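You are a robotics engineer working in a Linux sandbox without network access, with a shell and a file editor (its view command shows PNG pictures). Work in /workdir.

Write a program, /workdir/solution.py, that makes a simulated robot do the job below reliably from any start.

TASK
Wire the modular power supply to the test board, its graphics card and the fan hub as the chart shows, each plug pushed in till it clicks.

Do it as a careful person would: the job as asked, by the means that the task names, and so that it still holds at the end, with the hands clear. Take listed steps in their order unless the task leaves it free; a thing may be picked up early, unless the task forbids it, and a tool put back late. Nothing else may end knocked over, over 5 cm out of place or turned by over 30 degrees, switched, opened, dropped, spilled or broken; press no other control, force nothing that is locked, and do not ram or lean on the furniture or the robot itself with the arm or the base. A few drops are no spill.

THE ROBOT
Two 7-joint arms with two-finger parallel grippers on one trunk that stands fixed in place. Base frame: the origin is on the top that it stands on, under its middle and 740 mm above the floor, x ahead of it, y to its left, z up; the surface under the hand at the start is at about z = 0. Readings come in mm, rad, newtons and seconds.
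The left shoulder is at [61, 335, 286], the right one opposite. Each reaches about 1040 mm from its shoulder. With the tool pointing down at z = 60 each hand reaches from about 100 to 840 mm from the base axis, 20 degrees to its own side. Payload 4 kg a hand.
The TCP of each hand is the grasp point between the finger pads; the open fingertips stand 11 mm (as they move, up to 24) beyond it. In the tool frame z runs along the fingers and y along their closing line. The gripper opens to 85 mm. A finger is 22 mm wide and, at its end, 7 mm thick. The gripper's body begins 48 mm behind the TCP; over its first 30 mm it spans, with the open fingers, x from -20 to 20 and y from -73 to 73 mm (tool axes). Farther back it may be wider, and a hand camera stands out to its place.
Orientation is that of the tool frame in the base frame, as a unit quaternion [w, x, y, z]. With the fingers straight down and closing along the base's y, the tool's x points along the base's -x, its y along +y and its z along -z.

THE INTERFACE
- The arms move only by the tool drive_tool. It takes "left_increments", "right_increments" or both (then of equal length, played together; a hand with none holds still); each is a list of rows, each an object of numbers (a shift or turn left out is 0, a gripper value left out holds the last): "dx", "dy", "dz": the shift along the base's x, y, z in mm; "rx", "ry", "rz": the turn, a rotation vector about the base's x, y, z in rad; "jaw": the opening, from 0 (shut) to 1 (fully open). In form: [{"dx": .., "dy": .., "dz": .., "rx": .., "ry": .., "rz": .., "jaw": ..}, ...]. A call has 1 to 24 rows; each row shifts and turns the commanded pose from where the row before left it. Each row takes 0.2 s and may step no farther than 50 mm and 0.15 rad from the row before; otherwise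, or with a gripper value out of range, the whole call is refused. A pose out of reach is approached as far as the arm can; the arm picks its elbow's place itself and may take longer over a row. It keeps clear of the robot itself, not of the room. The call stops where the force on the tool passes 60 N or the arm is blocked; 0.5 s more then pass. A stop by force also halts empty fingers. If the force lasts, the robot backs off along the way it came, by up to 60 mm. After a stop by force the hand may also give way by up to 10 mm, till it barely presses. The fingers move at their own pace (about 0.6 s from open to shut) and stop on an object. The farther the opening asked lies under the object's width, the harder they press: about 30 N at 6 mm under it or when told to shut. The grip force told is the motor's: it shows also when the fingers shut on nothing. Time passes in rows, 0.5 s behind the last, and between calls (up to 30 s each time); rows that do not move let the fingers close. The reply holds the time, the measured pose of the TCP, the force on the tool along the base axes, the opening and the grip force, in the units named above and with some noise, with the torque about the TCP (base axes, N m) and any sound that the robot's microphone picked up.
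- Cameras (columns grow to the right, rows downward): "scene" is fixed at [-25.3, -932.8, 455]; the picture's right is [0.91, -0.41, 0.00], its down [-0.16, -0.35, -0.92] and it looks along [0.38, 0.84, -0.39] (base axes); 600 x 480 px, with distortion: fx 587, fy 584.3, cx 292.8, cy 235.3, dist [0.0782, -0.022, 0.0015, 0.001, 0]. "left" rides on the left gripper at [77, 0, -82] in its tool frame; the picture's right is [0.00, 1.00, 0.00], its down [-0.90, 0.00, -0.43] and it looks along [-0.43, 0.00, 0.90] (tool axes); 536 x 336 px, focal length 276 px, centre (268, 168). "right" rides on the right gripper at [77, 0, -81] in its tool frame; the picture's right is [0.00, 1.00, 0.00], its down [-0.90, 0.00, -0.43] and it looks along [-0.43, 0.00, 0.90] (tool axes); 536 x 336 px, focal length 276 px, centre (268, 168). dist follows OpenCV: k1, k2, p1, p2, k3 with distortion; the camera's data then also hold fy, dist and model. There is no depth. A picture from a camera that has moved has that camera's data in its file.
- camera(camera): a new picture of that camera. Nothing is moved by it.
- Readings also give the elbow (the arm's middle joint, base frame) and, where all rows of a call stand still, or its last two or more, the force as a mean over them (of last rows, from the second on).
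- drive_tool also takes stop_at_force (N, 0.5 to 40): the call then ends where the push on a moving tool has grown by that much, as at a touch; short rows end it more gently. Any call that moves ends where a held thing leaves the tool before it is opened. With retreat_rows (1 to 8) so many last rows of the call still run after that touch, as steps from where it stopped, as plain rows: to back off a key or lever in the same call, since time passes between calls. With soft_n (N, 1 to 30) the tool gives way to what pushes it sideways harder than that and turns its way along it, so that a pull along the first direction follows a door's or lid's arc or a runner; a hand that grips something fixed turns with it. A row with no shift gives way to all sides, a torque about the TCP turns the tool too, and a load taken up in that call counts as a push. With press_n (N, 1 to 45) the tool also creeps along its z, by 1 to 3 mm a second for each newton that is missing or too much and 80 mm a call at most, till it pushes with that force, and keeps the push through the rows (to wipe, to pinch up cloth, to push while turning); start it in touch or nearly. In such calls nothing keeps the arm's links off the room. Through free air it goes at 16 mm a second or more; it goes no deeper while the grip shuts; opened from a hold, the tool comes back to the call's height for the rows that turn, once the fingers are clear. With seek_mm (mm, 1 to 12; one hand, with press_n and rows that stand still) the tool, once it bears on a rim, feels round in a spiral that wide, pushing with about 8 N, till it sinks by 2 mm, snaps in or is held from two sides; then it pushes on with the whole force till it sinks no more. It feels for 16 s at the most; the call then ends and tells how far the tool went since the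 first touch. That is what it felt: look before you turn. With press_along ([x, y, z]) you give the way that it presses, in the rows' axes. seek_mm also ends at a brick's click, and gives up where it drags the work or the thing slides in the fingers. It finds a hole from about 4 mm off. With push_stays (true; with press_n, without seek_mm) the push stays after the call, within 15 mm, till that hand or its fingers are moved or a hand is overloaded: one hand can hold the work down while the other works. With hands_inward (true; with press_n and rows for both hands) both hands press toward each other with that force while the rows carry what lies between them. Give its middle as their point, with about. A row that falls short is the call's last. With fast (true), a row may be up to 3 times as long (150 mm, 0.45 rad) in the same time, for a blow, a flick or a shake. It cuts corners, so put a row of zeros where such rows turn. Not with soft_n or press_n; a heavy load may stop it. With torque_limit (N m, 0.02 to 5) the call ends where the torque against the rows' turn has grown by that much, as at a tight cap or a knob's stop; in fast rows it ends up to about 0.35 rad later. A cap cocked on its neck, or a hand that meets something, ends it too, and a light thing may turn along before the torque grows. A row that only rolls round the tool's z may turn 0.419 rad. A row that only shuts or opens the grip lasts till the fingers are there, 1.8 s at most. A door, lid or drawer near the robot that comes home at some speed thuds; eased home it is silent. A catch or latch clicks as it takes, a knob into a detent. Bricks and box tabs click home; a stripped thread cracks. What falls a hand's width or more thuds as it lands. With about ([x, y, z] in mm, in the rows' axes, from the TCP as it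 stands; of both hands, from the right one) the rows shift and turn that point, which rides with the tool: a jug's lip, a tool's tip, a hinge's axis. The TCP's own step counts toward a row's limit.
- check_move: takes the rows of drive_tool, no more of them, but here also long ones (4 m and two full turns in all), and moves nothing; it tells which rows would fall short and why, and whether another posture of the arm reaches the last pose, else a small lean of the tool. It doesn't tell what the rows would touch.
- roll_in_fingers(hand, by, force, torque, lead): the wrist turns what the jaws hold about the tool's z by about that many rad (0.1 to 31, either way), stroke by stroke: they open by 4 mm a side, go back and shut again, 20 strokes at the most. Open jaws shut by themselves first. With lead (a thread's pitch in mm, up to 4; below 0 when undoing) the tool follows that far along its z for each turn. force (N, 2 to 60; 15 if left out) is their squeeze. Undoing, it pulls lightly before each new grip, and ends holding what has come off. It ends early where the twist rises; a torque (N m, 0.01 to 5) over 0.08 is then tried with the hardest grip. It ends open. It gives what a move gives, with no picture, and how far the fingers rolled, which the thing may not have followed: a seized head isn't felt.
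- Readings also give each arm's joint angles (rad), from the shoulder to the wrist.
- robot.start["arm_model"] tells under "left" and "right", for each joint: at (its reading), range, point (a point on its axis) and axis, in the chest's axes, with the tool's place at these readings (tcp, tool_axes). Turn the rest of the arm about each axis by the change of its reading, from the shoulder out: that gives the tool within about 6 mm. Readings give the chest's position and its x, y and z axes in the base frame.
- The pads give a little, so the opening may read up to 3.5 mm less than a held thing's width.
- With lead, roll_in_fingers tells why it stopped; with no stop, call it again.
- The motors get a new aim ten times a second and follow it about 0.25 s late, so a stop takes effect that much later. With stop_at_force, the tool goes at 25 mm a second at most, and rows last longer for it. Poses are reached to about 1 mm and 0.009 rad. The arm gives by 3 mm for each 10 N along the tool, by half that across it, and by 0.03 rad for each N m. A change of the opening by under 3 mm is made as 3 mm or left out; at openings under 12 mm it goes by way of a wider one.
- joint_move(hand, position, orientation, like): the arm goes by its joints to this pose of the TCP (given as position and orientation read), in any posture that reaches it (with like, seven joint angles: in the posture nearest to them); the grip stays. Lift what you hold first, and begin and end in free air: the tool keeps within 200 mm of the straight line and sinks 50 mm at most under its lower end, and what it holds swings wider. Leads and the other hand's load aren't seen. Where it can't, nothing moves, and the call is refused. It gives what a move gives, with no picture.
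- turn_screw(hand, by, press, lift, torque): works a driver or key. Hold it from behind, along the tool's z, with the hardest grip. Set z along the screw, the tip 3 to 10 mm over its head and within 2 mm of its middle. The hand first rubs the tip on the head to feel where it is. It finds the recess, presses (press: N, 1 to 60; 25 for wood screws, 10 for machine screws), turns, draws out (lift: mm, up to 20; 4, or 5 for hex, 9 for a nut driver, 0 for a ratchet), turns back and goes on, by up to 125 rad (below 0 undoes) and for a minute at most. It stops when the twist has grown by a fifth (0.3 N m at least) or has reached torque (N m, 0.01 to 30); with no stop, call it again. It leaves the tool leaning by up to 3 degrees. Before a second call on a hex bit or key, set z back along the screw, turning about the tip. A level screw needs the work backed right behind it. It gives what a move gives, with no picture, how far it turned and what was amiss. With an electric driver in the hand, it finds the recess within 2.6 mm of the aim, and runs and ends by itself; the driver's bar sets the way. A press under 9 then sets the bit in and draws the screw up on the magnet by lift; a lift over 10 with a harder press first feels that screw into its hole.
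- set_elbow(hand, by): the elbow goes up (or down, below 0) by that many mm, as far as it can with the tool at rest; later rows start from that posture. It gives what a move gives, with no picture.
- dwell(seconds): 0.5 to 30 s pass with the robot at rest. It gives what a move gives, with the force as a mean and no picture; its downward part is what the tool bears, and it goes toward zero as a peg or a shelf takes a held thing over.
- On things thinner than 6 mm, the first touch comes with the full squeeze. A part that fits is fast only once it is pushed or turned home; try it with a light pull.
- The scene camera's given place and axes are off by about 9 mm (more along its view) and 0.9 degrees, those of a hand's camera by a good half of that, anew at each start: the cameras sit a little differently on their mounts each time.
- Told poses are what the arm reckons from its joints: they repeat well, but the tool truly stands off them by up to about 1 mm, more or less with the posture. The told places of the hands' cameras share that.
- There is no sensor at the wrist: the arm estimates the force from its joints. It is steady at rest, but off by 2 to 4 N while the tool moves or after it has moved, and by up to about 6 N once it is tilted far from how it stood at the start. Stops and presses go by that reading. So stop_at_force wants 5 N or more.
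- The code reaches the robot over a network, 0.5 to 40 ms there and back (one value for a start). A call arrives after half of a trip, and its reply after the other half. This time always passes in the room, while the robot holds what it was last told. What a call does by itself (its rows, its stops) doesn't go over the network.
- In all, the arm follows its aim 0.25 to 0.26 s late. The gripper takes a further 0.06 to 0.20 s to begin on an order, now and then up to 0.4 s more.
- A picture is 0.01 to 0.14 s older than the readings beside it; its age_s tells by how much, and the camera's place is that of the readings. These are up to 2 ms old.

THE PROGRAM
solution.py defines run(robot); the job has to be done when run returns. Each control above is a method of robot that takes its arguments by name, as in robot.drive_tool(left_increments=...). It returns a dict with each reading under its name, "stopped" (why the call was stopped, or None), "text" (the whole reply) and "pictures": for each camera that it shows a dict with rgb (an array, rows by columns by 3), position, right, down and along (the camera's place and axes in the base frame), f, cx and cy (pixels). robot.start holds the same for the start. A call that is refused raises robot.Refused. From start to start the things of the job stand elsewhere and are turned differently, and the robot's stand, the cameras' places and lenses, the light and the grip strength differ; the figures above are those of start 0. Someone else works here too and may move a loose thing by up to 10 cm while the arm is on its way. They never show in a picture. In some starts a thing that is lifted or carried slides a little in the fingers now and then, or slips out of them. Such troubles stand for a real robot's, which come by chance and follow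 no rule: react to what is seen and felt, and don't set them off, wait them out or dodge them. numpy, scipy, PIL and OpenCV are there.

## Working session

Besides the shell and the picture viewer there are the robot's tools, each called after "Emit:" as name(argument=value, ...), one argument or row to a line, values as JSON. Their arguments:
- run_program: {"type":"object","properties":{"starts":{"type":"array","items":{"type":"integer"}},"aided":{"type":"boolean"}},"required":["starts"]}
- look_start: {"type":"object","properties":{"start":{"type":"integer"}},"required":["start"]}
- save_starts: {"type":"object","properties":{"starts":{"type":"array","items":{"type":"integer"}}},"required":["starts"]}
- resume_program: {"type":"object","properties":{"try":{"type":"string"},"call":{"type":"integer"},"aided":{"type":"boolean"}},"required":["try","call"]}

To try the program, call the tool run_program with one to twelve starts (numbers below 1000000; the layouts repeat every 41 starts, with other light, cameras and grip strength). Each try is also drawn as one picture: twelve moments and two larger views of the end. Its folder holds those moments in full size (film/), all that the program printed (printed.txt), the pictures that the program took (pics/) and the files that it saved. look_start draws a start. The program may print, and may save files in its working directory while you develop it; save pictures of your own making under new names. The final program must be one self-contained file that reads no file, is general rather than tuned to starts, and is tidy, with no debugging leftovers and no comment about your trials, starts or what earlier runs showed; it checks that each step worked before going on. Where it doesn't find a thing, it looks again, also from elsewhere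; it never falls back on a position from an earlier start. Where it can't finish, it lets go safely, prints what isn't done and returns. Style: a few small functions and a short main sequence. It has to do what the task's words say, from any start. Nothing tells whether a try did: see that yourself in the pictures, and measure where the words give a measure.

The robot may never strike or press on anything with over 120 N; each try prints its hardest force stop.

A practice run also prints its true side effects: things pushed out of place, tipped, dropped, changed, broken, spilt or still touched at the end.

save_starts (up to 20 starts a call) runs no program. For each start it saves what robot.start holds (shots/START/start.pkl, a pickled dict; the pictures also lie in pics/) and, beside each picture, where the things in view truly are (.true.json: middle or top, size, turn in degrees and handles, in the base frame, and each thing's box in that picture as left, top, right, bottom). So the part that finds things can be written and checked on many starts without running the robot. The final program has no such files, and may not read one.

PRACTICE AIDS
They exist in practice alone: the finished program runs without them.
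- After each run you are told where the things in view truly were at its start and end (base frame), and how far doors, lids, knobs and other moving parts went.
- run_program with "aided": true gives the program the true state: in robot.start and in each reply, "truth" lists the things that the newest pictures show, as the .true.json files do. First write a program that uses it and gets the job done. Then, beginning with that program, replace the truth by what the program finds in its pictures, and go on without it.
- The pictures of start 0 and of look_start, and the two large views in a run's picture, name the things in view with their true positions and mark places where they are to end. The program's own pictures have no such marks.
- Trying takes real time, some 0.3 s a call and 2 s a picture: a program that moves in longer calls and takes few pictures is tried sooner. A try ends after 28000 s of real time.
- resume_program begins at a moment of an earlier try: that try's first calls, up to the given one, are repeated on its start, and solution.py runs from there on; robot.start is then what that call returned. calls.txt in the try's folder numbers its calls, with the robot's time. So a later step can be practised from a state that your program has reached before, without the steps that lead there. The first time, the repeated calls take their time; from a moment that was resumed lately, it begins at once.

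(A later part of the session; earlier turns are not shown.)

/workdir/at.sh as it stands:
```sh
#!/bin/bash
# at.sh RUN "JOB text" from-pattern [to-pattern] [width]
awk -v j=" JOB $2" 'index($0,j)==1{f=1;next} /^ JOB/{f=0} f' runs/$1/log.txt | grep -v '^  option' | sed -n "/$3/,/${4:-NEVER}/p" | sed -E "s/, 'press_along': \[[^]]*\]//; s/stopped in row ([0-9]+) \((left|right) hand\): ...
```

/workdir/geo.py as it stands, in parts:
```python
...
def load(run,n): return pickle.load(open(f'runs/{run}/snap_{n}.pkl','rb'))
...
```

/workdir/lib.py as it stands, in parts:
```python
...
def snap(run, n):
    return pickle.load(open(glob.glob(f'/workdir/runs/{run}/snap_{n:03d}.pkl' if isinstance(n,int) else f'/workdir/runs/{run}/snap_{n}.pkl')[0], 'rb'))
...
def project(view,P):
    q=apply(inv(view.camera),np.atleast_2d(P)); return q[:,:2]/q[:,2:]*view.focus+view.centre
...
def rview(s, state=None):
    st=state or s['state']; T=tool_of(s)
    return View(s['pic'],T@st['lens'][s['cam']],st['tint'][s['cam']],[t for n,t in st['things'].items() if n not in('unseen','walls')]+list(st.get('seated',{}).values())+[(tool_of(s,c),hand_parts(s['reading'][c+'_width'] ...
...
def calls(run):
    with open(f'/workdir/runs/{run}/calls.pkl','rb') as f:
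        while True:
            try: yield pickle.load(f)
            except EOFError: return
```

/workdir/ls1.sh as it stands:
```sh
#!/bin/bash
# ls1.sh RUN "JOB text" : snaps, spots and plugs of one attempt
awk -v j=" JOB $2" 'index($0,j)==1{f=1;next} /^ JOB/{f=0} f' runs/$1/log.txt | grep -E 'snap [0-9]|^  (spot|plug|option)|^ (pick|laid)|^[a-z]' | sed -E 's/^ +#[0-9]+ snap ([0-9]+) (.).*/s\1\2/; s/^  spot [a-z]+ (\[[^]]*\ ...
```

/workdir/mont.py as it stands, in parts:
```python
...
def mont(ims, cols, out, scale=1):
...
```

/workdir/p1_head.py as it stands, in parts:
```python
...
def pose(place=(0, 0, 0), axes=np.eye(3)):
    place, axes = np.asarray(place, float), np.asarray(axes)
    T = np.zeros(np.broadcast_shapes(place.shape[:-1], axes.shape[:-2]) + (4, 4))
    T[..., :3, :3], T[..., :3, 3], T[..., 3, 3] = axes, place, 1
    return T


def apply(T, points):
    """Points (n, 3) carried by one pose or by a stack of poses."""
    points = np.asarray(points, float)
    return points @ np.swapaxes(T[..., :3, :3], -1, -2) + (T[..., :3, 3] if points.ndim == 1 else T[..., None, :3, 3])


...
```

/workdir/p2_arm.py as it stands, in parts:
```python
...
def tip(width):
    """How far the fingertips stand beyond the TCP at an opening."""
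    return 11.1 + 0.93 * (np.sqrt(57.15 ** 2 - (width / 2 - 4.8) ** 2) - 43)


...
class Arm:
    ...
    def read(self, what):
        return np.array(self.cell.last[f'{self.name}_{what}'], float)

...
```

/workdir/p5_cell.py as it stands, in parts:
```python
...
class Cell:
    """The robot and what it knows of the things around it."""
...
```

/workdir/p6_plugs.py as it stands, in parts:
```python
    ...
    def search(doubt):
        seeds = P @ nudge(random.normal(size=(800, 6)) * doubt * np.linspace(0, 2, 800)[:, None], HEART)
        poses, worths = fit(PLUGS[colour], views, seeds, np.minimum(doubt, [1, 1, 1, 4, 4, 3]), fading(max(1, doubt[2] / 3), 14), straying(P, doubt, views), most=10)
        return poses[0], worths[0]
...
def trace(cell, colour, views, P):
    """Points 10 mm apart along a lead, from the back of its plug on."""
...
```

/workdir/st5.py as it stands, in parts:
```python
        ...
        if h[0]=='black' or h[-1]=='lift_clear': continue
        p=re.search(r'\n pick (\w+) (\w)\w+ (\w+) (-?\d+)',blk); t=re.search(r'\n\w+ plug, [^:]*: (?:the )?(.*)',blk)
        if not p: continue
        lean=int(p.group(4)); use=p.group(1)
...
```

View /workdir/runs/053_start300/film.png

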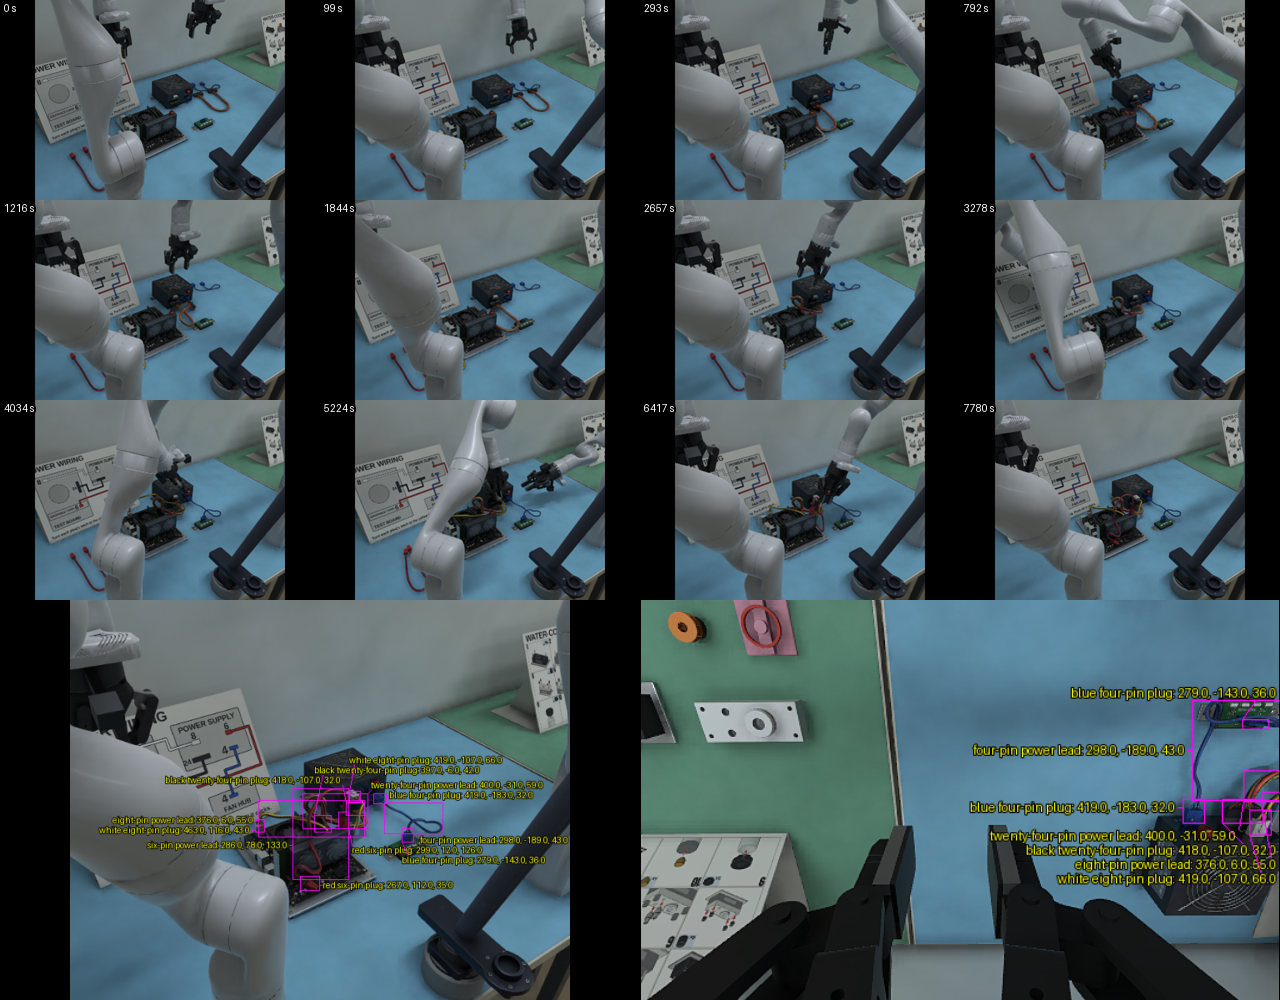

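```bash
cd /workdir && for k in 3 4 5 8; do ./at.sh 053_start300 "red power supply $k" "pick table" "plug, " 170 | tail -8; echo; done; for k in 1 2 3; do ./at.sh 053_start300 "white power supply $k" "pick table" "plug, " 170 | tail -7; echo; done; ./ls1.sh 053_start300 "red power supply 3"; ./ls1.sh 053_start300 "white power supply 1"; cat ms.py t87.py
```

```text
#3391 dr l 6844.0 [399.9,147.9,114.6] F [-1.4,1.5,2.4] w 21.8 0.0 {saf: 20} 
#3392 snap 482 left
refit red [338.6 195.1 10.7] [149 20 160] [-0.3 0.2 0.5 0.2 0.2 -0.3] 45 45 [0.28 0.51] | truth-est [ 0.4 -0.3 -0.1] yaw -24.0 tilt 70 z [-3.0,27.0]
#3393 dr l 6845.6 [399.6,148.0,104.3] F [-1.5,2.1,0.5] w 21.8 0.0 {saf: 20} 
#3394 dr l 6847.3 [400.6,148.8,88.7] F [0.6,0.9,2.3] w 21.8 0.1 {saf: 8} 
#3395 dr l 6848.4 [400.5,148.8,88.6] F [0.6,0.9,2.3] w 0.0 25.6 
#3396 dr l 6849.4 [400.5,148.8,88.6] F [0.7,0.9,2.3] w 20.7 0.0 
red plug,power supply: the jaws missed the plug

#3440 dr l 6942.8 [414.3,146.8,128.6] F [0.7,2.3,-0.4] w 20.7 0.2 {saf: 20} 
#3441 snap 489 left
refit red [338.2 195.4 10.9] [145 20 156] [ 0.1 0.2 0. 0.2 -0.4 0.4] 120 120 [0.35 0.82] | truth-est [ 0.1 -0.1 0.4] yaw -24.0 tilt 70 z [-3.0,27.0]
#3442 dr l 6944.1 [414.1,145.9,119.7] F [1.4,2.9,1.4] w 20.7 0.2 {saf: 20} 
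#3443 dr l 6945.8 [413.9,147.3,103.8] F [0.3,0.7,-0.8] w 20.7 0.1 {saf: 8} 
#3444 dr l 6946.7 [414.0,147.2,103.8] F [0.7,0.4,-0.3] w 0.0 25.6 
#3445 dr l 6947.8 [414.0,147.2,103.7] F [0.6,0.4,-0.3] w 20.7 0.2 
red plug,power supply: the jaws missed the plug

#3489 dr l 7035.9 [388.6,163.5,110.8] F [-1.1,1.5,1.0] w 20.7 0.1 {saf: 20} 
#3490 snap 496 left
refit red [338.3 195.3 10.9] [146 20 157] [-0.1 0.3 0.2 0.3 0.3 0.3] 115 111 [0.3 0.69] | truth-est [ 0.2 -0.1 0.3] yaw -24.0 tilt 70 z [-3.0,27.0]
#3491 dr l 7037.2 [391.0,163.0,101.2] F [0.4,-1.1,0.5] w 20.7 0.0 {saf: 20} 
#3492 dr l 7038.9 [391.7,161.6,86.2] F [-0.7,2.8,0.1] w 20.7 0.1 {saf: 8} 
#3493 dr l 7039.8 [391.8,161.5,86.5] F [-0.7,2.9,0.3] w 0.0 26.0 
#3494 dr l 7040.8 [391.8,161.5,86.5] F [-0.6,2.9,0.2] w 20.7 0.0 
red plug,power supply: the jaws missed the plug

#3638 dr l 7316.5 [410.7,153.1,125.8] F [-0.9,1.3,0.1] w 20.7 0.1 {saf: 20} 
#3639 snap 517 left
refit red [338.2 194.8 10.9] [146 20 156] [-0.1 -0.1 -0. -0.2 -0. 0.2] 5 7 [0.19 0.11] | truth-est [0.4 0.3 0.5] yaw -24.0 tilt 70 z [-3.0,27.0]
#3640 dr l 7317.9 [412.0,152.8,117.1] F [0.3,2.4,2.6] w 20.7 0.0 {saf: 20} 
#3641 dr l 7319.6 [414.0,151.6,101.8] F [0.2,0.7,1.6] w 20.7 0.1 {saf: 8} 
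#3642 dr l 7320.5 [414.0,151.6,101.8] F [0.2,0.6,1.5] w 0.0 25.4 
#3643 dr l 7321.4 [413.9,151.6,101.7] F [0.3,0.6,1.6] w 20.7 0.1 
red plug,power supply: the jaws missed the plug

#1938 snap 288 left
refit white [398.4 -63.5 12.7] [ 34 30 -73] [ 0.7 -0.6 0. 1.3 -0.4 -0.3] 41 44 [0.21 0.3 ] | truth-est [ 0.8 0. -0.3] yaw 90.0 tilt 60 z [-2.0,36.0]
#1939 dr l 3939.0 [369.4,-86.7,134.6] F [-1.9,1.2,2.8] w 22.1 0.1 {saf: 20} 
#1940 dr l 3940.5 [368.1,-90.3,120.3] F [-1.5,1.0,1.0] w 22.1 0.0 {saf: 8} 
#1941 dr l 3941.4 [367.5,-91.3,120.3] F [-1.8,0.0,1.5] w 0.0 24.6 
#1942 dr l 3942.3 [367.5,-91.3,120.2] F [-1.8,0.0,1.4] w 22.1 0.0 
white plug,power supply: the jaws missed the plug

#1988 snap 295 left
refit white [397.8 -63.6 12.4] [ 33 29 -72] [-0.3 0.3 -0. 1.1 -0.4 -1.1] 2 2 [ 0.2 -0. ] | truth-est [ 1.2 -0.5 -0.3] yaw 90.0 tilt 60 z [-2.0,36.0]
#1989 dr l 4037.7 [364.1,-83.5,126.1] F [-2.5,0.2,2.3] w 22.1 0.2 {saf: 20} 
#1990 dr l 4039.4 [363.9,-86.5,110.9] F [-3.1,1.1,1.5] w 22.1 0.0 {saf: 8} 
#1991 dr l 4040.3 [363.3,-87.1,110.8] F [-2.6,1.1,1.4] w 0.0 26.0 
#1992 dr l 4041.2 [363.3,-87.1,110.7] F [-2.6,1.1,1.5] w 22.1 0.0 
white plug,power supply: the jaws missed the plug

#2036 snap 302 left
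refit white [398.6 -63.6 12.4] [ 33 30 -77] [ 0.1 -0.1 0.4 0.8 -0. 0.3] 44 45 [0.2 0.37] | truth-est [ 0.6 -0.2 -0.1] yaw 90.0 tilt 60 z [-2.0,36.0]
#2037 dr l 4132.8 [358.5,-100.2,141.7] F [-0.7,1.3,1.4] w 22.1 0.1 {saf: 20} 
#2038 dr l 4134.3 [357.6,-100.6,127.2] F [-0.3,0.8,2.0] w 22.1 0.1 {saf: 8} 
#2039 dr l 4135.2 [357.6,-100.6,127.2] F [-0.3,0.9,1.9] w 0.0 26.1 
#2040 dr l 4136.1 [357.7,-100.6,127.2] F [-0.2,0.7,2.0] w 22.1 0.1 
white plug,power supply: the jaws missed the plug

s476r s477r s478l s479l spot[341.5 192.5 14.5] s480l s481l 
 plug red [338.1 194.9 10.9] [149 20 159] -0.7 0.37 0.81 | truth-est [ 0.1 -0.1 0.4] yaw -24.0 tilt 70 
 opt table left lead 45 [-0.9 -0.3 0.2] -99 64.5 0.5 149.8 
 opt table left lead 30 [-1. -0.2 -0. ] -96 64.7 1.2 150.3 
 opt table right lead 45 [-0.9 -0.3 0.2] -99 64.5 1.6 160.3 
 opt table right lead 30 [-1. -0.2 -0. ] -96 64.7 1.7 160.5 
 pick table left lead 45 -99 [338.1 194.9 10.9 36.3 149.5 19.7] 150 s482l red plug, power supply: the jaws missed the plug 

s264r s265r s266l s267l spot[472.3 -12.3 23.7] s268r s269r s270r s271r 
 plug white [551.9 -55.9 5.5] [ 5 8 -3] -1.2 0.12 0.47 | truth-est [-141.6 -42.1 26.5] yaw 3.0 tilt 119 
 plug white [455.5 65.1 19.9] [-92 -3 -74] 0.0 0.21 0.2 | truth-est [-42.2 -21.8 11.7] yaw 0.0 tilt 1 spot[480.1 51. 18.1] s272l s273l s274l s275l s276l s277l 
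 plug white [403.8 16.5 17.8] [ -4 -14 -152] 0.0 0.11 0.24 | truth-est [ -0.9 87.2 -51.7] yaw 105.0 tilt 45 
 plug white [549.7 98.9 32.6] [-77 7 156] 0.0 0.27 -0.04 | truth-est [-29.4 74. 26.8] yaw 0.0 tilt 1 s278l s279l s280r s281r s282l s283l s284r s285r spot[397.2 -66.6 26. ] s286r s287r 
 plug white [397.5 -63.8 12.5] [ 33 30 -75] 1.0 0.23 0.56 | truth-est [ 1.5 -0.6 -0.4] yaw 90.0 tilt 60 
 opt table left lead 45 [-0.9 -0.3 -0.3] -89 28.5 1.6 114.3 
 opt table left lead 45 [0.9 0.3 0.3] -89 28.5 5.5 116.3 
 opt table right lead 45 [-0.9 -0.3 -0.3] -89 28.5 2.6 124.9 
 opt table right lead 45 [0.9 0.3 0.3] -89 28.5 2.6 124.9 
 pick table left lead 45 -89 [397.5 -63.8 12.5 -79.6 3.7 47.7] 114 s288l white plug, power supply: the jaws missed the plug 

import sys
exec(open('/workdir/lib.py').read())
run=sys.argv[1]; ns=eval(sys.argv[2]); cols=int(sys.argv[3]); sc=float(sys.argv[4]) if len(sys.argv)>4 else 1
ims=[]
for n in ns:
    im=(255*(snap(run,n)['pic']['rgb']/255.)**0.75).astype(np.uint8); im=cv2.resize(im,None,fx=sc,fy=sc,interpolation=cv2.INTER_AREA)
    cv2.putText(im,str(n),(3,14),0,.5,(255,255,0),1); ims.append(im)
mont(ims,cols,'/workdir/v/a.png')
exec(open('/workdir/lib.py').read())
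# crops round a point: t87.py RUN "[snaps]" x,y,z half_mm cols
run,ns,p,half,cols=sys.argv[1],eval(sys.argv[2]),np.array(eval(sys.argv[3]),float),float(sys.argv[4]),int(sys.argv[5]); ims=[]
for n in ns:
    v=rview(snap(run,n)); z=apply(inv(v.camera),p)[2]; h=half*276/z
    im=draw(v,[],p,h,170/h,0.65); cv2.putText(im,str(n),(3,14),0,.5,(255,255,0),1); ims.append(im)
mont(ims,cols,'/workdir/v/a.png')
```

```bash
cd /workdir && python3 ms.py 053_start300 "[478,479,480,481,482,286,287,288]" 3 0.9; cat lib.py | head -70
```

```text
import pickle, glob, time, sys
for _p in ('p1_head.py','p2_arm.py','p3_vision.py','p4_things.py','p5_cell.py','p6_plugs.py','p7_plan.py','p8_act.py'):
    try: exec(open('/workdir/'+_p).read())
    except FileNotFoundError: pass
from mont import mont
np.set_printoptions(suppress=True, precision=2, linewidth=200)
def snap(run, n):
    return pickle.load(open(glob.glob(f'/workdir/runs/{run}/snap_{n:03d}.pkl' if isinstance(n,int) else f'/workdir/runs/{run}/snap_{n}.pkl')[0], 'rb'))
def tool_of(s, cam=None):
    cam=cam or s['cam']; r=s['reading']
    return pose(r[cam+'_position'], Rot.from_quat(np.roll(r[cam+'_orientation'],-1)).as_matrix())
def six(T): return np.r_[T[:3,3], np.degrees(Rot.from_matrix(T[:3,:3]).as_rotvec())]
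def project(view,P):
    q=apply(inv(view.camera),np.atleast_2d(P)); return q[:,:2]/q[:,2:]*view.focus+view.centre
def draw(view, items, centre=None, half=60, s=4, gamma=0.7, hw=None):
    """items: (shape, T[, colour])"""
    c=project(view, centre)[0] if centre is not None else np.array(view.centre)
    hw=hw or half
    M=np.array([[s,0,(hw-c[0])*s],[0,s,(half-c[1])*s]],float)
    im=cv2.warpAffine(view.picture['rgb'],M,(int(2*hw*s),int(2*half*s)),flags=cv2.INTER_CUBIC)
    im=(255*(im/255.)**gamma).astype(np.uint8)
    for it in items:
        sh,T=it[:2]; col=it[2] if len(it)>2 else (0,255,0)
        f=sh.facing(apply(inv(T),view.camera[:3,3])[None])[0]
        m=(f>0.02)&(sh.areas==0)
        for p in project(view,apply(T,sh.points[m])):
            q=(M@np.r_[p,1]).round().astype(int)
            if abs(q).max()<1e4: cv2.circle(im,tuple(int(k) for k in q),1,col,-1)
    return im
ST=[0,3,5,9,12,14,17,20,21,25,26,38]
def calib(snaps):
    views=[View(s['pic'],inv(tool_of(s))@told(s['pic']),(0,0)) for s in snaps]
    w=snaps[0]['reading'][snaps[0]['cam']+'_width']
    seeds=nudge(random.normal(size=(400,6))*[4,4,6,0,0,0],np.zeros(3))
    P,W=fit(Shape(pads(w),2.),views,seeds,[1,1,1,.2,.2,.2],fading(1.5,24),straying(np.eye(4),[6,6,6,.4,.4,.4]))
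    return inv(views[0].camera)@inv(P[0])@views[0].camera
def truth_pose(t):
    R=turn('z',t['yaw']+90); return pose(np.array(t['centre'])+R@[9,0,-2],R)
def mkview(s,M,tint,known=()):
    return View(s['pic'],told(s['pic'])@M,tint,[(tool_of(s,c),hand_parts(s['reading'][c+'_width'])) for c in ('left','right')]+list(known))
def snaps(run):
    return [pickle.load(open(f,'rb')) for f in sorted(glob.glob(f'/workdir/runs/{run}/snap_[0-9]*.pkl'))]
def tags(run):
    d={}
    for l in open(f'/workdir/runs/{run}/log.txt'):
        if l.startswith(' TAG'): d.setdefault(l.split()[1],[]).append(int(l.split()[2]))
    return d
RUNS=["014_start3","015_start9","015_start12","015_start17","015_start25"]
def tune(parts, obs, step=1., rng=2., rounds=2, skip=(), sym=()):
    """obs: list of (view, T). coordinate search on the bounds of each box"""
    def score(ps):
        sh=Shape(ps,step); return sum(v.score(sh,T[None,None],0.15)[0].item() for v,T in obs)
    for r in range(rounds):
        for i,p in enumerate(parts):
            for side in ('low','high'):
                for k in range(3):
                    if (i,side,k) in skip: continue
                    a=getattr(p,side); x0=a[k]; ds=np.linspace(-rng,rng,9)/(1+r*1.5); sc=[]
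                    for d in ds:
                        a[k]=x0+d; sc.append(score(parts) if (p.high>p.low).all() else -1e9)
                    a[k]=x0+ds[np.argmax(np.array(sc)-1e-3*abs(ds)*sc[4])]
    for p in parts: print(p.colour,np.c_[p.low,p.high].round(1).tolist())
class FakeCell(Cell):
    def __init__(self, things): self.things=things
def rview(s, state=None):
    st=state or s['state']; T=tool_of(s)
    return View(s['pic'],T@st['lens'][s['cam']],st['tint'][s['cam']],[t for n,t in st['things'].items() if n not in('unseen','walls')]+list(st.get('seated',{}).values())+[(tool_of(s,c),hand_parts(s['reading'][c+'_width'])) for c in ('left','right')])
def note(*a): pass
six=lambda T: np.r_[T[:3,3], np.degrees(Rot.from_matrix(T[:3,:3]).as_rotvec())]
def calls(run):
```

View /workdir/v/a.png

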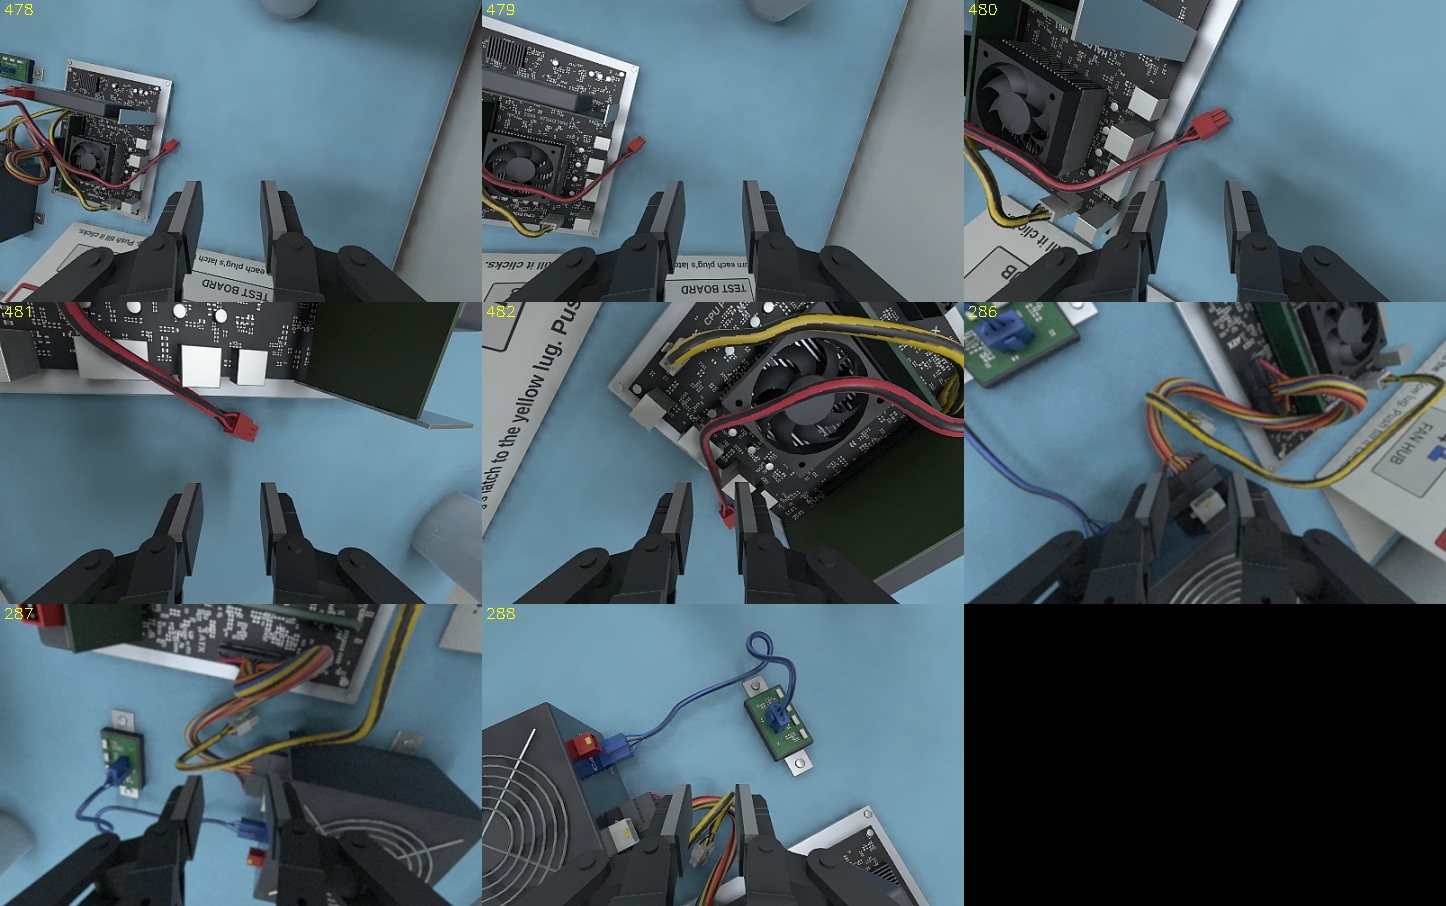

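```bash
cd /workdir && sed -n 70,120p lib.py; cat > t106.py <<'EOF'
exec(open('/workdir/lib.py').read())
run,colour,near,far,show=sys.argv[1],sys.argv[2],eval(sys.argv[3]),eval(sys.argv[4]),eval(sys.argv[5])
st=snap(run,near[-1])['state']
cell=Cell.__new__(Cell); cell.things,cell.seated,cell.keep_out=st['things'],st['seated'],st['keep_out']
notes=pickle.load(open(f'runs/{run}/notes.pkl','rb')); P=[n[3] for n in notes if n[0]==near[-1] and n[1]=='plug'][-1]
V={n:rview(snap(run,n)) for n in {*near,*far,*show}}
L=[]
for ns in (near,near,near+far,near+far):
    l=trace(cell,colour,[V[n] for n in ns],P); L.append(l); print(ns,l[[2,5,8,min(11,len(l)-1)]].round().tolist() if len(l)>8 else l.round().tolist())
ims=[]
for n in show:
    im=(255*(V[n].picture['rgb']/255.)**0.75).astype(np.uint8).copy()
    for l,c in zip(L[::2],((0,255,0),(255,255,0))):
        for p in project(V[n],l): cv2.circle(im,tuple(int(k) for k in p),2,c,-1)
    ims.append(im)
mont(ims,3,'v/a.png')
EOF
python3 t106.py 053_start300 red "[480,481]" "[478,479]" "[476,478,479,480,481,482]"
```

```text
def calls(run):
    with open(f'/workdir/runs/{run}/calls.pkl','rb') as f:
        while True:
            try: yield pickle.load(f)
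            except EOFError: return
[480, 481] [[369.0, 176.0, 33.0], [384.0, 163.0, 55.0], [395.0, 150.0, 80.0], [405.0, 138.0, 106.0]]
[480, 481] [[369.0, 176.0, 33.0], [385.0, 163.0, 55.0], [400.0, 148.0, 76.0], [413.0, 132.0, 97.0]]
[480, 481, 478, 479] [[371.0, 176.0, 31.0], [391.0, 161.0, 48.0], [410.0, 142.0, 60.0], [422.0, 127.0, 66.0]]
[480, 481, 478, 479] [[371.0, 175.0, 30.0], [391.0, 161.0, 48.0], [408.0, 143.0, 64.0], [420.0, 130.0, 74.0]]
```

View /workdir/v/a.png

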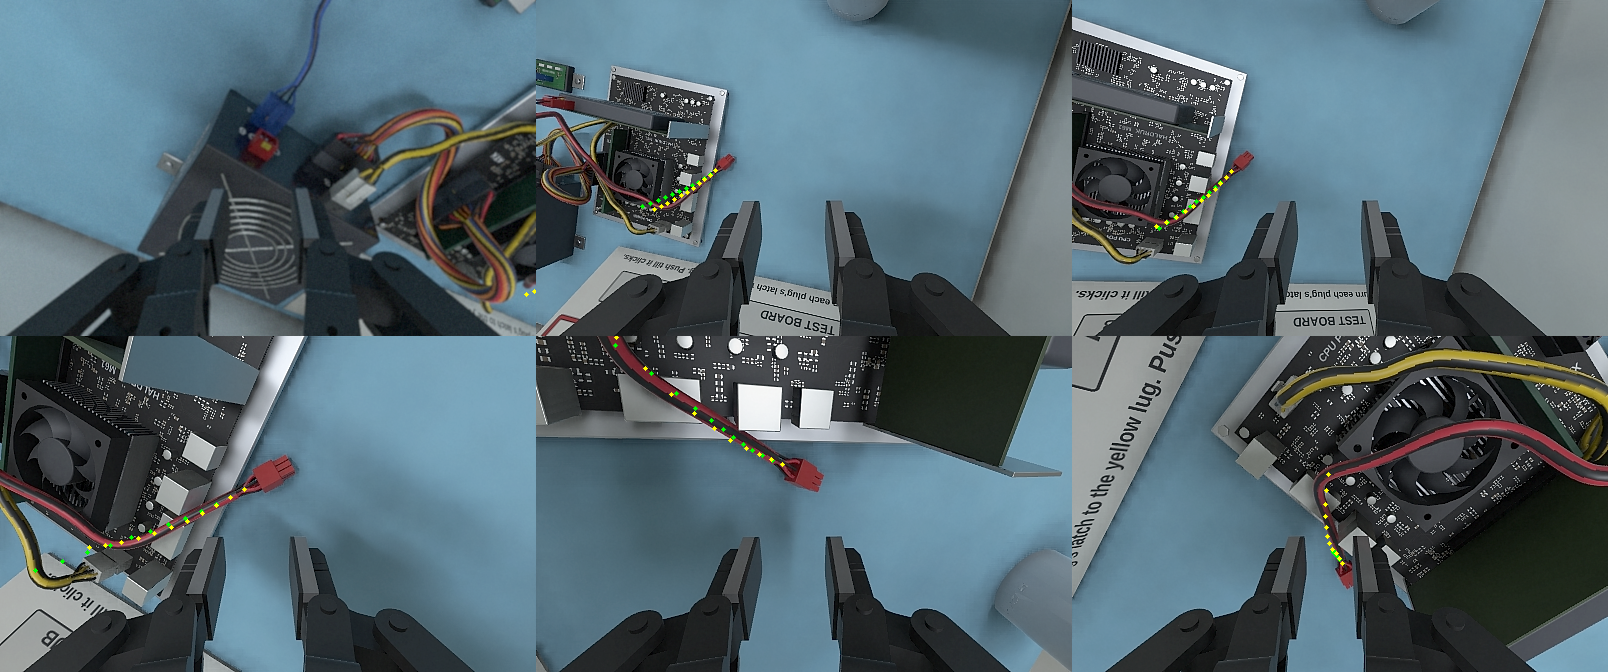

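```bash
cd /workdir && ./at.sh 053_start289 "red power supply 0" "pick hand" "CHECK" 190 | tail -42 | head -36; echo; ./at.sh 053_start289 "red power supply 2" "pick sock" "CHECK" 170 | tail -24; echo; ./at.sh 053_start302 "red power supply 2" "handover [0-9]" "CHECK" 170 | head -48
```

```text
#922 jm r 1917.5 [365.8,-52.9,195.6] e 1.4 dq 0.04 F [3.2,4.4,-0.4] w 12.4 
#923 jm r 1919.2 [383.3,-141.0,211.0] e 0.5 dq 0.05 F [2.4,4.7,-3.0] w 12.4 
#924 dr l 1920.1 [250.5,399.6,399.9] F [1.3,-0.4,-1.1] w 35.6 0.0 
#925 jm l 1922.2 [323.8,149.4,373.2] e 0.8 dq 0.01 F [1.6,1.1,-1.2] w 35.6 
#926 jm l 1924.3 [341.2,-87.7,284.9] e 0.7 dq 0.01 F [0.0,1.7,0.1] w 35.6 
#927 snap 138 right
#928 snap 139 left
refit red [ 364.1 -120.3 205.7] [ -4 28 -29] [-5.5 1.1 -0.7 0.4 0.3 -0.9] -48 -35 [0.11 0.02] | truth-est [6. 4.5 0.6] yaw 1.0 tilt 69 z [191.0,223.0]
#929 dr l 1928.0 [356.0,-100.0,249.5] F [1.1,2.0,-1.0] w 35.6 0.1 {saf: 20} 
#930 snap 140 right
#931 snap 141 left
refit red [ 364.3 -119.4 205.1] [ -4 28 -29] [ 0.4 1. -0. 0.1 -0.4 -0.3] -33 -37 [0.11 0.01] | truth-est [5.6 3.5 0.7] yaw 1.0 tilt 69 z [191.0,223.0]
#932 dr l 1930.6 [352.9,-105.5,238.6] F [0.8,3.6,-0.1] w 35.6 0.4 {saf: 20} 
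take 20 [-0.9 -0. -0.3] -3 [7.7]
#933 dr l 1932.1 [350.3,-111.1,224.7] F [-0.7,3.7,-1.2] w 35.9 1.3 {saf: 8} 
#934 dr l 1933.3 [348.6,-110.1,223.7] F [-3.6,7.2,-0.3] w 14.9 44.1 
#935 dr r 1934.2 [383.6,-141.2,210.7] F [1.9,2.2,-1.8] w 27.3 0.1 
#936 dr r 1935.6 [393.9,-158.2,215.3] F [0.8,4.2,0.6] w 27.3 0.0 {saf: 20} 
#937 dr r 1938.5 [394.8,-209.8,246.2] F [1.2,4.1,-1.2] w 27.3 0.2 {saf: 12} 
#938 dr r 1941.8 [395.1,-230.3,311.4] F [1.7,1.1,-0.3] w 27.3 0.0 {saf: 12} 
#939 dr r 1945.9 [373.3,-316.1,319.1] F [1.6,5.8,0.0] w 27.3 0.2 {saf: 16} 
#940 dr r 1949.3 [349.9,-382.4,331.3] F [0.0,4.0,1.0] w 27.3 0.0 {saf: 16} 
#941 jm r 1950.8 [306.1,-482.8,354.8] e 0.9 dq 0.07 F [2.8,3.2,0.6] w 27.3 
#942 jm r 1952.1 [249.3,-550.5,399.4] e 1.0 dq 0.07 F [4.6,2.1,0.0] w 27.3 
#943 jm l 1953.9 [359.0,-130.7,179.2] e 16.4 dq 0.06 F [-8.7,26.4,1.4] w 14.9 
#944 dr l 1956.4 [352.4,-118.3,222.4] F [-3.8,16.1,-3.5] w 14.9 43.7 {saf: 20} 
red plug,power supply: the left arm was held back
#945 jm l 1971.7 [291.2,-114.2,196.2] e 1.1 dq 0.02 F [1.4,1.3,-1.5] w 12.7 {heard: pop}
#946 jm l 1973.2 [229.0,-110.9,172.1] e 0.5 dq 0.01 F [0.6,0.5,-1.6] w 12.7 
#947 jm l 1976.1 [167.7,-106.5,145.9] e 0.8 dq 0.03 F [0.3,1.8,-1.4] w 12.7 
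#948 jm l 1979.1 [167.5,-106.6,43.8] e 0.2 dq 0.02 F [0.1,0.0,-0.1] w 12.7 
laid [ 173.6 -128.9 17.1 0. -0. -68. ]
#949 dr l 1981.0 [167.9,-107.0,34.8] F [-0.8,0.1,1.7] w 12.7 41.0 {saf: 8} STOP6 touch
#950 dr l 1981.9 [167.8,-106.4,34.0] F [-0.4,0.7,-0.9] w 29.2 0.1 
#951 dr l 1982.6 [167.8,-106.5,34.2] F [-0.3,0.7,-0.9] w 29.2 0.2 
#952 dr l 1985.6 [159.6,-88.4,90.9] F [0.2,1.7,-1.5] w 29.2 0.0 {saf: 12} 

#1187 dr l 2537.8 [291.4,-47.0,33.2] F [0.7,-1.1,-0.7] w 14.0 43.2 
#1188 dr l 2539.3 [291.9,-47.3,58.0] F [0.3,-0.5,-2.0] w 14.0 44.3 {saf: 20} 
#1189 jm l 2540.8 [291.6,-47.2,160.6] e 0.5 dq 0.06 F [1.6,-1.2,-1.8] w 14.0 
#1190 jm l 2542.6 [319.3,-92.7,158.3] e 0.2 dq 0.01 F [0.9,0.3,-1.1] w 14.0 
#1191 jm l 2544.5 [347.0,-137.0,155.6] e 1.1 dq 0.01 F [-0.9,1.2,-0.6] w 14.0 
#1192 jm l 2546.1 [370.5,-150.8,149.3] e 32.9 dq 0.07 F [-9.4,27.9,0.3] w 14.0 
#1193 dr l 2547.8 [350.4,-164.6,159.4] F [-2.4,9.2,-1.2] w 14.0 43.5 {saf: 20} 
red plug,power supply: the left arm was held back
#1194 jm l 2562.5 [350.1,-184.9,153.5] e 11.1 dq 0.01 F [-3.2,19.9,-0.5] w 14.0 
#1195 dr l 2563.8 [350.1,-174.4,163.3] F [-0.3,1.3,-1.9] w 14.0 43.4 {saf: 20} 
#1196 jm l 2578.8 [349.9,-191.3,155.4] e 11.2 dq 0.01 F [-4.2,18.2,-0.5] w 14.0 
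#1197 dr l 2580.3 [350.1,-185.0,167.2] F [0.9,0.7,-1.8] w 14.0 42.9 {saf: 20} {heard: pop}
#1198 jm l 2595.0 [343.6,-204.1,160.6] e 0.6 dq 0.02 F [0.9,0.1,-2.0] w 14.0 
#1199 jm l 2597.2 [338.1,-223.7,154.4] e 0.3 dq 0.03 F [-0.3,-0.5,-2.2] w 14.0 
#1200 jm l 2598.8 [337.5,-223.7,43.2] e 0.6 dq 0.05 F [1.1,1.3,-2.4] w 13.5 
laid [ 346.4 -244.2 9.2 0. 0. -67.9]
#1201 dr l 2600.3 [338.6,-224.4,29.3] F [1.0,-1.4,-1.8] w 13.5 44.0 {saf: 8} 
#1202 dr l 2601.2 [338.6,-224.4,29.2] F [0.8,-1.1,-1.8] w 28.4 0.1 
#1203 dr l 2601.9 [338.6,-224.4,29.2] F [0.8,-1.2,-1.7] w 28.4 0.0 
#1204 dr l 2604.9 [329.9,-204.8,85.8] F [0.3,-0.3,-2.4] w 28.4 0.1 {saf: 12} 
#1205 dr l 2610.8 [324.6,-191.3,220.3] F [1.1,1.3,-0.8] w 28.4 0.1 {saf: 12} 
#1206 jm l 2613.1 [413.8,134.0,373.8] e 0.6 dq 0.06 F [0.9,-1.8,-1.2] w 28.4 
#1207 jm l 2615.6 [250.0,400.6,399.4] e 0.8 dq 0.03 F [0.9,0.6,-1.0] w 28.4 
CHECK red test board

handover 37 [182.8 187.3 170.1 -22.6 128.3 56.2]
#935 jm r 1924.2 [158.9,224.5,159.6] e 0.1 dq 0.12 F [1.3,-1.5,0.5] w 12.4 
#936 jm r 1926.6 [162.1,206.2,166.8] e 0.2 dq 0.1 F [1.0,-0.7,1.1] w 12.4 
#937 jm r 1929.1 [165.1,187.8,174.1] e 0.3 dq 0.11 F [1.1,-1.2,1.3] w 12.4 
#938 jm r 1931.6 [168.5,169.0,181.1] e 0.3 dq 0.11 F [0.9,-0.4,0.9] w 12.4 
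#939 dr l 1932.5 [250.0,400.1,399.8] F [-0.9,-2.8,-1.8] w 35.6 0.1 
#940 jm l 1934.3 [239.2,338.5,360.0] e 0.8 dq 0.02 F [-0.2,0.9,-0.6] w 35.6 
#941 jm l 1936.1 [241.9,294.8,290.3] e 0.4 dq 0.06 F [-1.8,-2.2,-0.2] w 35.6 
#942 jm l 1938.0 [242.8,261.6,223.1] e 0.3 dq 0.02 F [-0.3,-2.2,-2.6] w 35.6 
#943 REFUSED joint_move it found no way there; nothing moved
#944 dr l 1939.5 [250.5,248.9,201.2] F [-0.7,-0.7,-2.2] w 35.6 0.1 {saf: 16} 
#945 REFUSED joint_move it found no way there; nothing moved
#946 dr l 1941.1 [257.1,235.0,180.5] F [1.1,-3.0,-3.8] w 35.6 0.0 {saf: 16} 
#947 snap 140 right
#948 snap 141 left
refit red [181.2 188. 171.1] [180 43 132] [-0. 1.6 -0.6 -0.6 -1.6 -0.4] 132 136 [0.24 0.63] | truth-est [-0.2 -0.6 0.1] yaw 44.0 tilt 49 z [156.0,195.0]
#949 dr l 1944.7 [220.5,216.9,173.5] F [2.9,-1.2,-3.2] w 35.6 0.1 {saf: 20} 
#950 snap 142 right
#951 snap 143 left
refit red [181.2 188.1 171.2] [178 43 130] [-0.1 0.1 -0. -0.6 -0.4 1.1] 85 85 [0.25 0.34] | truth-est [-0.2 -0.6 0.2] yaw 44.0 tilt 49 z [156.0,195.0]
#952 dr l 1947.1 [212.7,207.2,175.9] F [3.0,-2.4,-2.9] w 35.6 0.1 {saf: 20} 
take 20 [-0.9 -0. -0.3] -3 [4.6]
#953 dr l 1948.6 [203.8,198.4,178.3] F [2.1,-2.8,-2.6] w 35.6 0.0 {saf: 8} 
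#954 dr l 1949.7 [203.9,198.4,178.1] F [2.9,-3.4,-2.5] w 15.2 34.6 
#955 dr r 1950.8 [168.0,169.2,181.2] F [1.4,-0.9,2.3] w 26.8 0.1 
#956 dr r 1952.0 [159.6,157.1,189.3] F [1.3,-1.1,1.3] w 26.8 0.1 {saf: 20} 
#957 dr r 1954.9 [159.7,119.4,235.6] F [1.0,-0.3,1.9] w 26.8 0.0 {saf: 12} 
#958 dr r 1957.7 [158.9,107.6,290.6] F [0.4,-1.1,1.0] w 26.8 0.2 {saf: 12} 
#959 dr r 1962.8 [231.4,20.1,293.6] F [-0.6,-1.0,2.0] w 26.8 0.0 {saf: 16} 
#960 dr r 1967.7 [308.5,-57.8,287.9] F [-1.2,-0.4,1.2] w 26.8 0.1 {saf: 16} 
#961 jm r 1970.9 [399.3,-372.7,310.8] e 0.3 dq 0.15 F [0.9,0.1,1.1] w 26.8 
#962 jm r 1973.3 [250.0,-549.8,399.9] e 0.2 dq 0.07 F [2.1,-0.1,1.3] w 26.8 
#963 jm l 1974.2 [204.0,198.8,191.7] e 0.4 dq 0.05 F [1.8,-1.4,-1.9] w 14.8 
#964 jm l 1975.7 [237.8,121.4,193.3] e 0.6 dq 0.04 F [1.0,-1.7,-1.7] w 14.8 
#965 jm l 1977.1 [272.2,45.3,195.1] e 0.2 dq 0.03 F [-0.7,-0.7,-2.2] w 14.8 
#966 jm l 1978.6 [306.5,-31.9,197.5] e 1.2 dq 0.02 F [-0.2,-1.3,-1.7] w 14.8 
#967 jm l 1980.5 [338.4,-105.4,194.9] e 4.5 dq 0.02 F [-5.8,5.8,-5.4] w 14.8 
#968 jm l 1982.2 [362.7,-132.9,181.4] e 55.7 dq 0.1 F [-20.9,33.8,-22.7] w 14.8 
#969 dr l 1984.5 [350.3,-157.4,213.7] F [1.8,0.0,-2.2] w 14.8 35.0 {saf: 20} {heard: pop}
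red plug,power supply: the left arm was held back
#970 jm l 1999.7 [281.8,-74.1,192.3] e 0.4 dq 0.02 F [-1.7,-2.8,-3.4] w 14.8 
#971 jm l 2002.0 [213.4,10.6,171.5] e 1.0 dq 0.05 F [-1.9,-1.8,-0.6] w 14.8 
#972 jm l 2004.3 [145.7,93.2,149.9] e 0.2 dq 0.02 F [-2.0,-1.7,-0.6] w 14.8 
#973 jm l 2006.0 [145.1,93.7,43.8] e 0.6 dq 0.01 F [-1.5,-2.0,-1.5] w 14.8 
laid [142.2 114.3 13.7 0. -0. 97.5]
#974 dr l 2007.8 [145.9,93.6,28.1] F [-2.0,-0.5,-0.3] w 14.8 34.7 {saf: 8} 
#975 dr l 2008.7 [145.9,93.7,28.0] F [-2.0,-0.5,-0.2] w 29.6 0.0 
#976 dr l 2009.4 [145.9,93.7,28.0] F [-2.0,-0.5,-0.2] w 29.6 0.1 
```

```bash
cd /workdir && cat > t107.py <<'EOF'
exec(open('/workdir/lib.py').read())
import re,os
for run in sorted(glob.glob('runs/04[234]_*')+glob.glob('runs/053_*')):
    if not os.path.exists(run+'/log.txt'): continue
    R=run[5:]; L=open(run+'/log.txt').read(); notes=pickle.load(open(run+'/notes.pkl','rb')); C=None
    for blk in L.split('\n JOB ')[1:]:
        m=re.search(r'\n pick table (\w+) lead (-?\d+) (-?\d+) \[ *(\S+) +(\S+) +(\S+)',blk)
        if not m: continue
        colour=blk.split()[0]; pre=blk[:m.start()]; xyz=np.array(m.groups()[3:],float)
        ev=re.findall(r'snap (\d+)|\n  (spot)',pre); near=[];far=[];mode='far'
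        ns=[int(a) if a else 's' for a,b in ev]; ls=len(ns)-1-ns[::-1].index('s')
        near=[n for n in ns[ls+1:]]; 
        k=ls
        fars=[n for n in ns[2:ls] if n!='s' and snap(R,n)['pic']['position'][2]>300][-6:]
        cand=[n[3] for n in notes if n[1]=='plug' and norm(n[3][:3,3]-xyz)<0.3]
        if not cand: continue
        P=cand[-1]; st=snap(R,near[-1])['state']
        cell=Cell.__new__(Cell); cell.things,cell.seated,cell.keep_out=st['things'],st['seated'],st['keep_out']
        j=re.search(r'#\d+ dr \w \S+ \[([^\]]*)\] [^\n]* w (\S+) (2\d|3\d|4\d)\.\d',blk[m.end():])
        if not j: continue
        at=np.array(eval(j.group(1))); res=re.search(r'\n\w+ plug, [^:]*: (?:the )?(.*)',blk).group(1)[:12]
        kk=int(re.match(r'#(\d+)',j.group(0)).group(1)); r=[c for c in calls(R) if c[0]==kk][0][4]; h=m.group(1)
        T=pose(r[h+'_position'], Rot.from_quat(np.roll(r[h+'_orientation'],-1)).as_matrix())
        out=[]
        for vs in (near,near+fars):
            l=trace(cell,colour,[rview(snap(R,n)) for n in vs],P)
            if len(l)<2: out.append(None); continue
            l=np.concatenate([np.linspace(a,b,6) for a,b in zip(l,l[1:])]); q=apply(inv(T),l); q=q[np.argmin(abs(q[:,0])+0.3*abs(q[:,2]-20)+0.3*abs(q[:,1]))]
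            out.append((q-[0,0,tip(7)]).round().astype(int).tolist())
        print(R,colour,m.group(3),'w',j.group(2),res,len(near),len(fars),out,flush=True)
EOF
timeout 570 python3 t107.py
```

```text
042_start168 blue -121 w 4.8 plug must be 2 2 [[-1, 1, -2], [-1, 1, -1]]
042_start168 blue -33 w 4.0 plug must be 2 2 [[1, 0, -12], [1, 0, -12]]
042_start168 blue -34 w 4.0 plug must be 2 2 [[-1, 0, -12], [-1, 0, -11]]
042_start192 red -70 w 0.0 jaws missed  2 2 [[0, 1, -7], [-1, 6, -9]]
042_start192 red -58 w 5.5 plug must be 2 2 [[0, 1, -10], [-4, -4, -27]]
043_start205 red -91 w 6.1 plug must be 2 2 [[1, 0, -5], [1, 0, -9]]
043_start216 red -73 w 0.0 jaws missed  2 2 [[0, -4, -4], [-17, 3, -14]]
043_start218 black -44 w 11.1 plug must be 4 6 [[-1, 1, -4], [-1, 1, -5]]
043_start221 white -96 w 0.0 jaws missed  2 2 [[0, -10, 15], [1, -16, -38]]
043_start221 white -120 w 0.0 jaws missed  2 4 [[0, 1, 1], [0, 0, 3]]
043_start221 white -85 w 0.0 jaws missed  4 2 [[0, 1, -10], [0, 0, -10]]
043_start221 white -80 w 6.8 plug must be 2 2 [[1, 1, -12], [0, 12, -20]]
043_start221 white -98 w 6.1 plug must be 2 2 [[1, 2, -3], [0, 1, -3]]
043_start221 white -73 w 6.8 plug must be 2 2 [[-1, 0, -9], [0, -9, -48]]
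043_start222 red -42 w 5.5 plug must be 2 2 [[1, 0, -13], [0, 0, -13]]
043_start243 red -70 w 4.4 plug must be 4 2 [[0, 2, -5], [1, 6, 3]]
044_start255 red -89 w 0.0 jaws missed  2 2 [[0, 1, -8], [0, -8, 8]]
044_start255 red -119 w 0.0 jaws missed  2 2 [[0, 1, -14], [0, 3, 7]]
044_start265 red -93 w 4.7 plug must be 2 2 [[0, 1, -9], [-1, -5, 2]]
044_start268 black -45 w 10.8 plug must be 2 2 [[0, 0, -7], [0, 1, -6]]
044_start268 black -29 w 11.2 plug must be 2 2 [[-1, 0, -3], [-1, 1, -3]]
044_start279 white -39 w 6.8 plug must be 2 2 [[-1, -1, -11], [-1, -1, -12]]
044_start279 white -36 w 6.1 plug must be 2 2 [[1, 0, -11], [-1, 1, -13]]
044_start282 red -57 w 5.5 plug must be 2 6 [[0, -1, -4], [0, 1, -3]]
044_start282 red -91 w 0.0 jaws missed  2 2 [[0, -2, -20], [-1, 0, 1]]
044_start282 red -110 w 5.9 plug must be 4 2 [[0, -1, -2], [0, 0, 0]]
053_start289 white -46 w 6.8 plug must be 2 2 [[0, 0, -3], [0, 0, -4]]
053_start289 red -102 w 5.1 plug must be 2 2 [[0, -12, -49], [-8, 11, -63]]
053_start300 black -42 w 11.2 plug must be 4 6 [[-1, 1, -4], [-1, 1, -5]]
053_start300 black -53 w 11.2 plug must be 2 2 [[0, -1, -2], [0, 1, -4]]
053_start300 black -47 w 10.9 plug must be 2 2 [[1, 1, -12], [0, 2, -15]]
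053_start300 white -89 w 0.0 jaws missed  2 6 [[-1, 1, -12], [0, 2, -11]]
053_start300 white -85 w 0.0 jaws missed  2 2 [[0, -2, -14], [-1, -1, -4]]
053_start300 white -104 w 0.0 jaws missed  2 2 [[-3, -2, -28], [-2, -5, -24]]
053_start300 white -89 w 0.0 jaws missed  2 2 [[0, 1, -10], [-1, -3, -7]]
053_start300 white -80 w 0.0 jaws missed  2 2 [[-1, 1, -8], [1, 3, -5]]
053_start300 red -99 w 0.0 jaws missed  2 2 [[0, 1, -15], [0, -2, 5]]
053_start300 red -117 w 0.0 jaws missed  2 2 [[1, -1, -9], [0, -1, -3]]
053_start300 red -86 w 0.0 jaws missed  2 2 [[-1, 0, -16], [-1, 0, 11]]
053_start300 red -106 w 0.0 jaws missed  2 2 [[1, -1, -7], [0, -3, 0]]
053_start300 red -82 w 0.0 jaws missed  2 2 [[0, 0, -3], [0, 1, -4]]
053_start300 red -113 w 0.0 jaws missed  2 2 [[0, 2, -19], [1, -16, 10]]
053_start310 red -42 w 8.6 plug must be 2 6 [[0, -2, -3], [0, -1, -4]]
053_start310 red -33 w 5.5 plug must be 2 2 [[1, -2, -6], [1, -2, -7]]
053_start311 white -112 w 7.1 plug must be 2 2 [[-1, 0, -3], [-1, 0, -4]]
053_start315 red -86 w 5.2 plug must be 2 2 [[0, 0, 1], [-1, 9, -26]]
```

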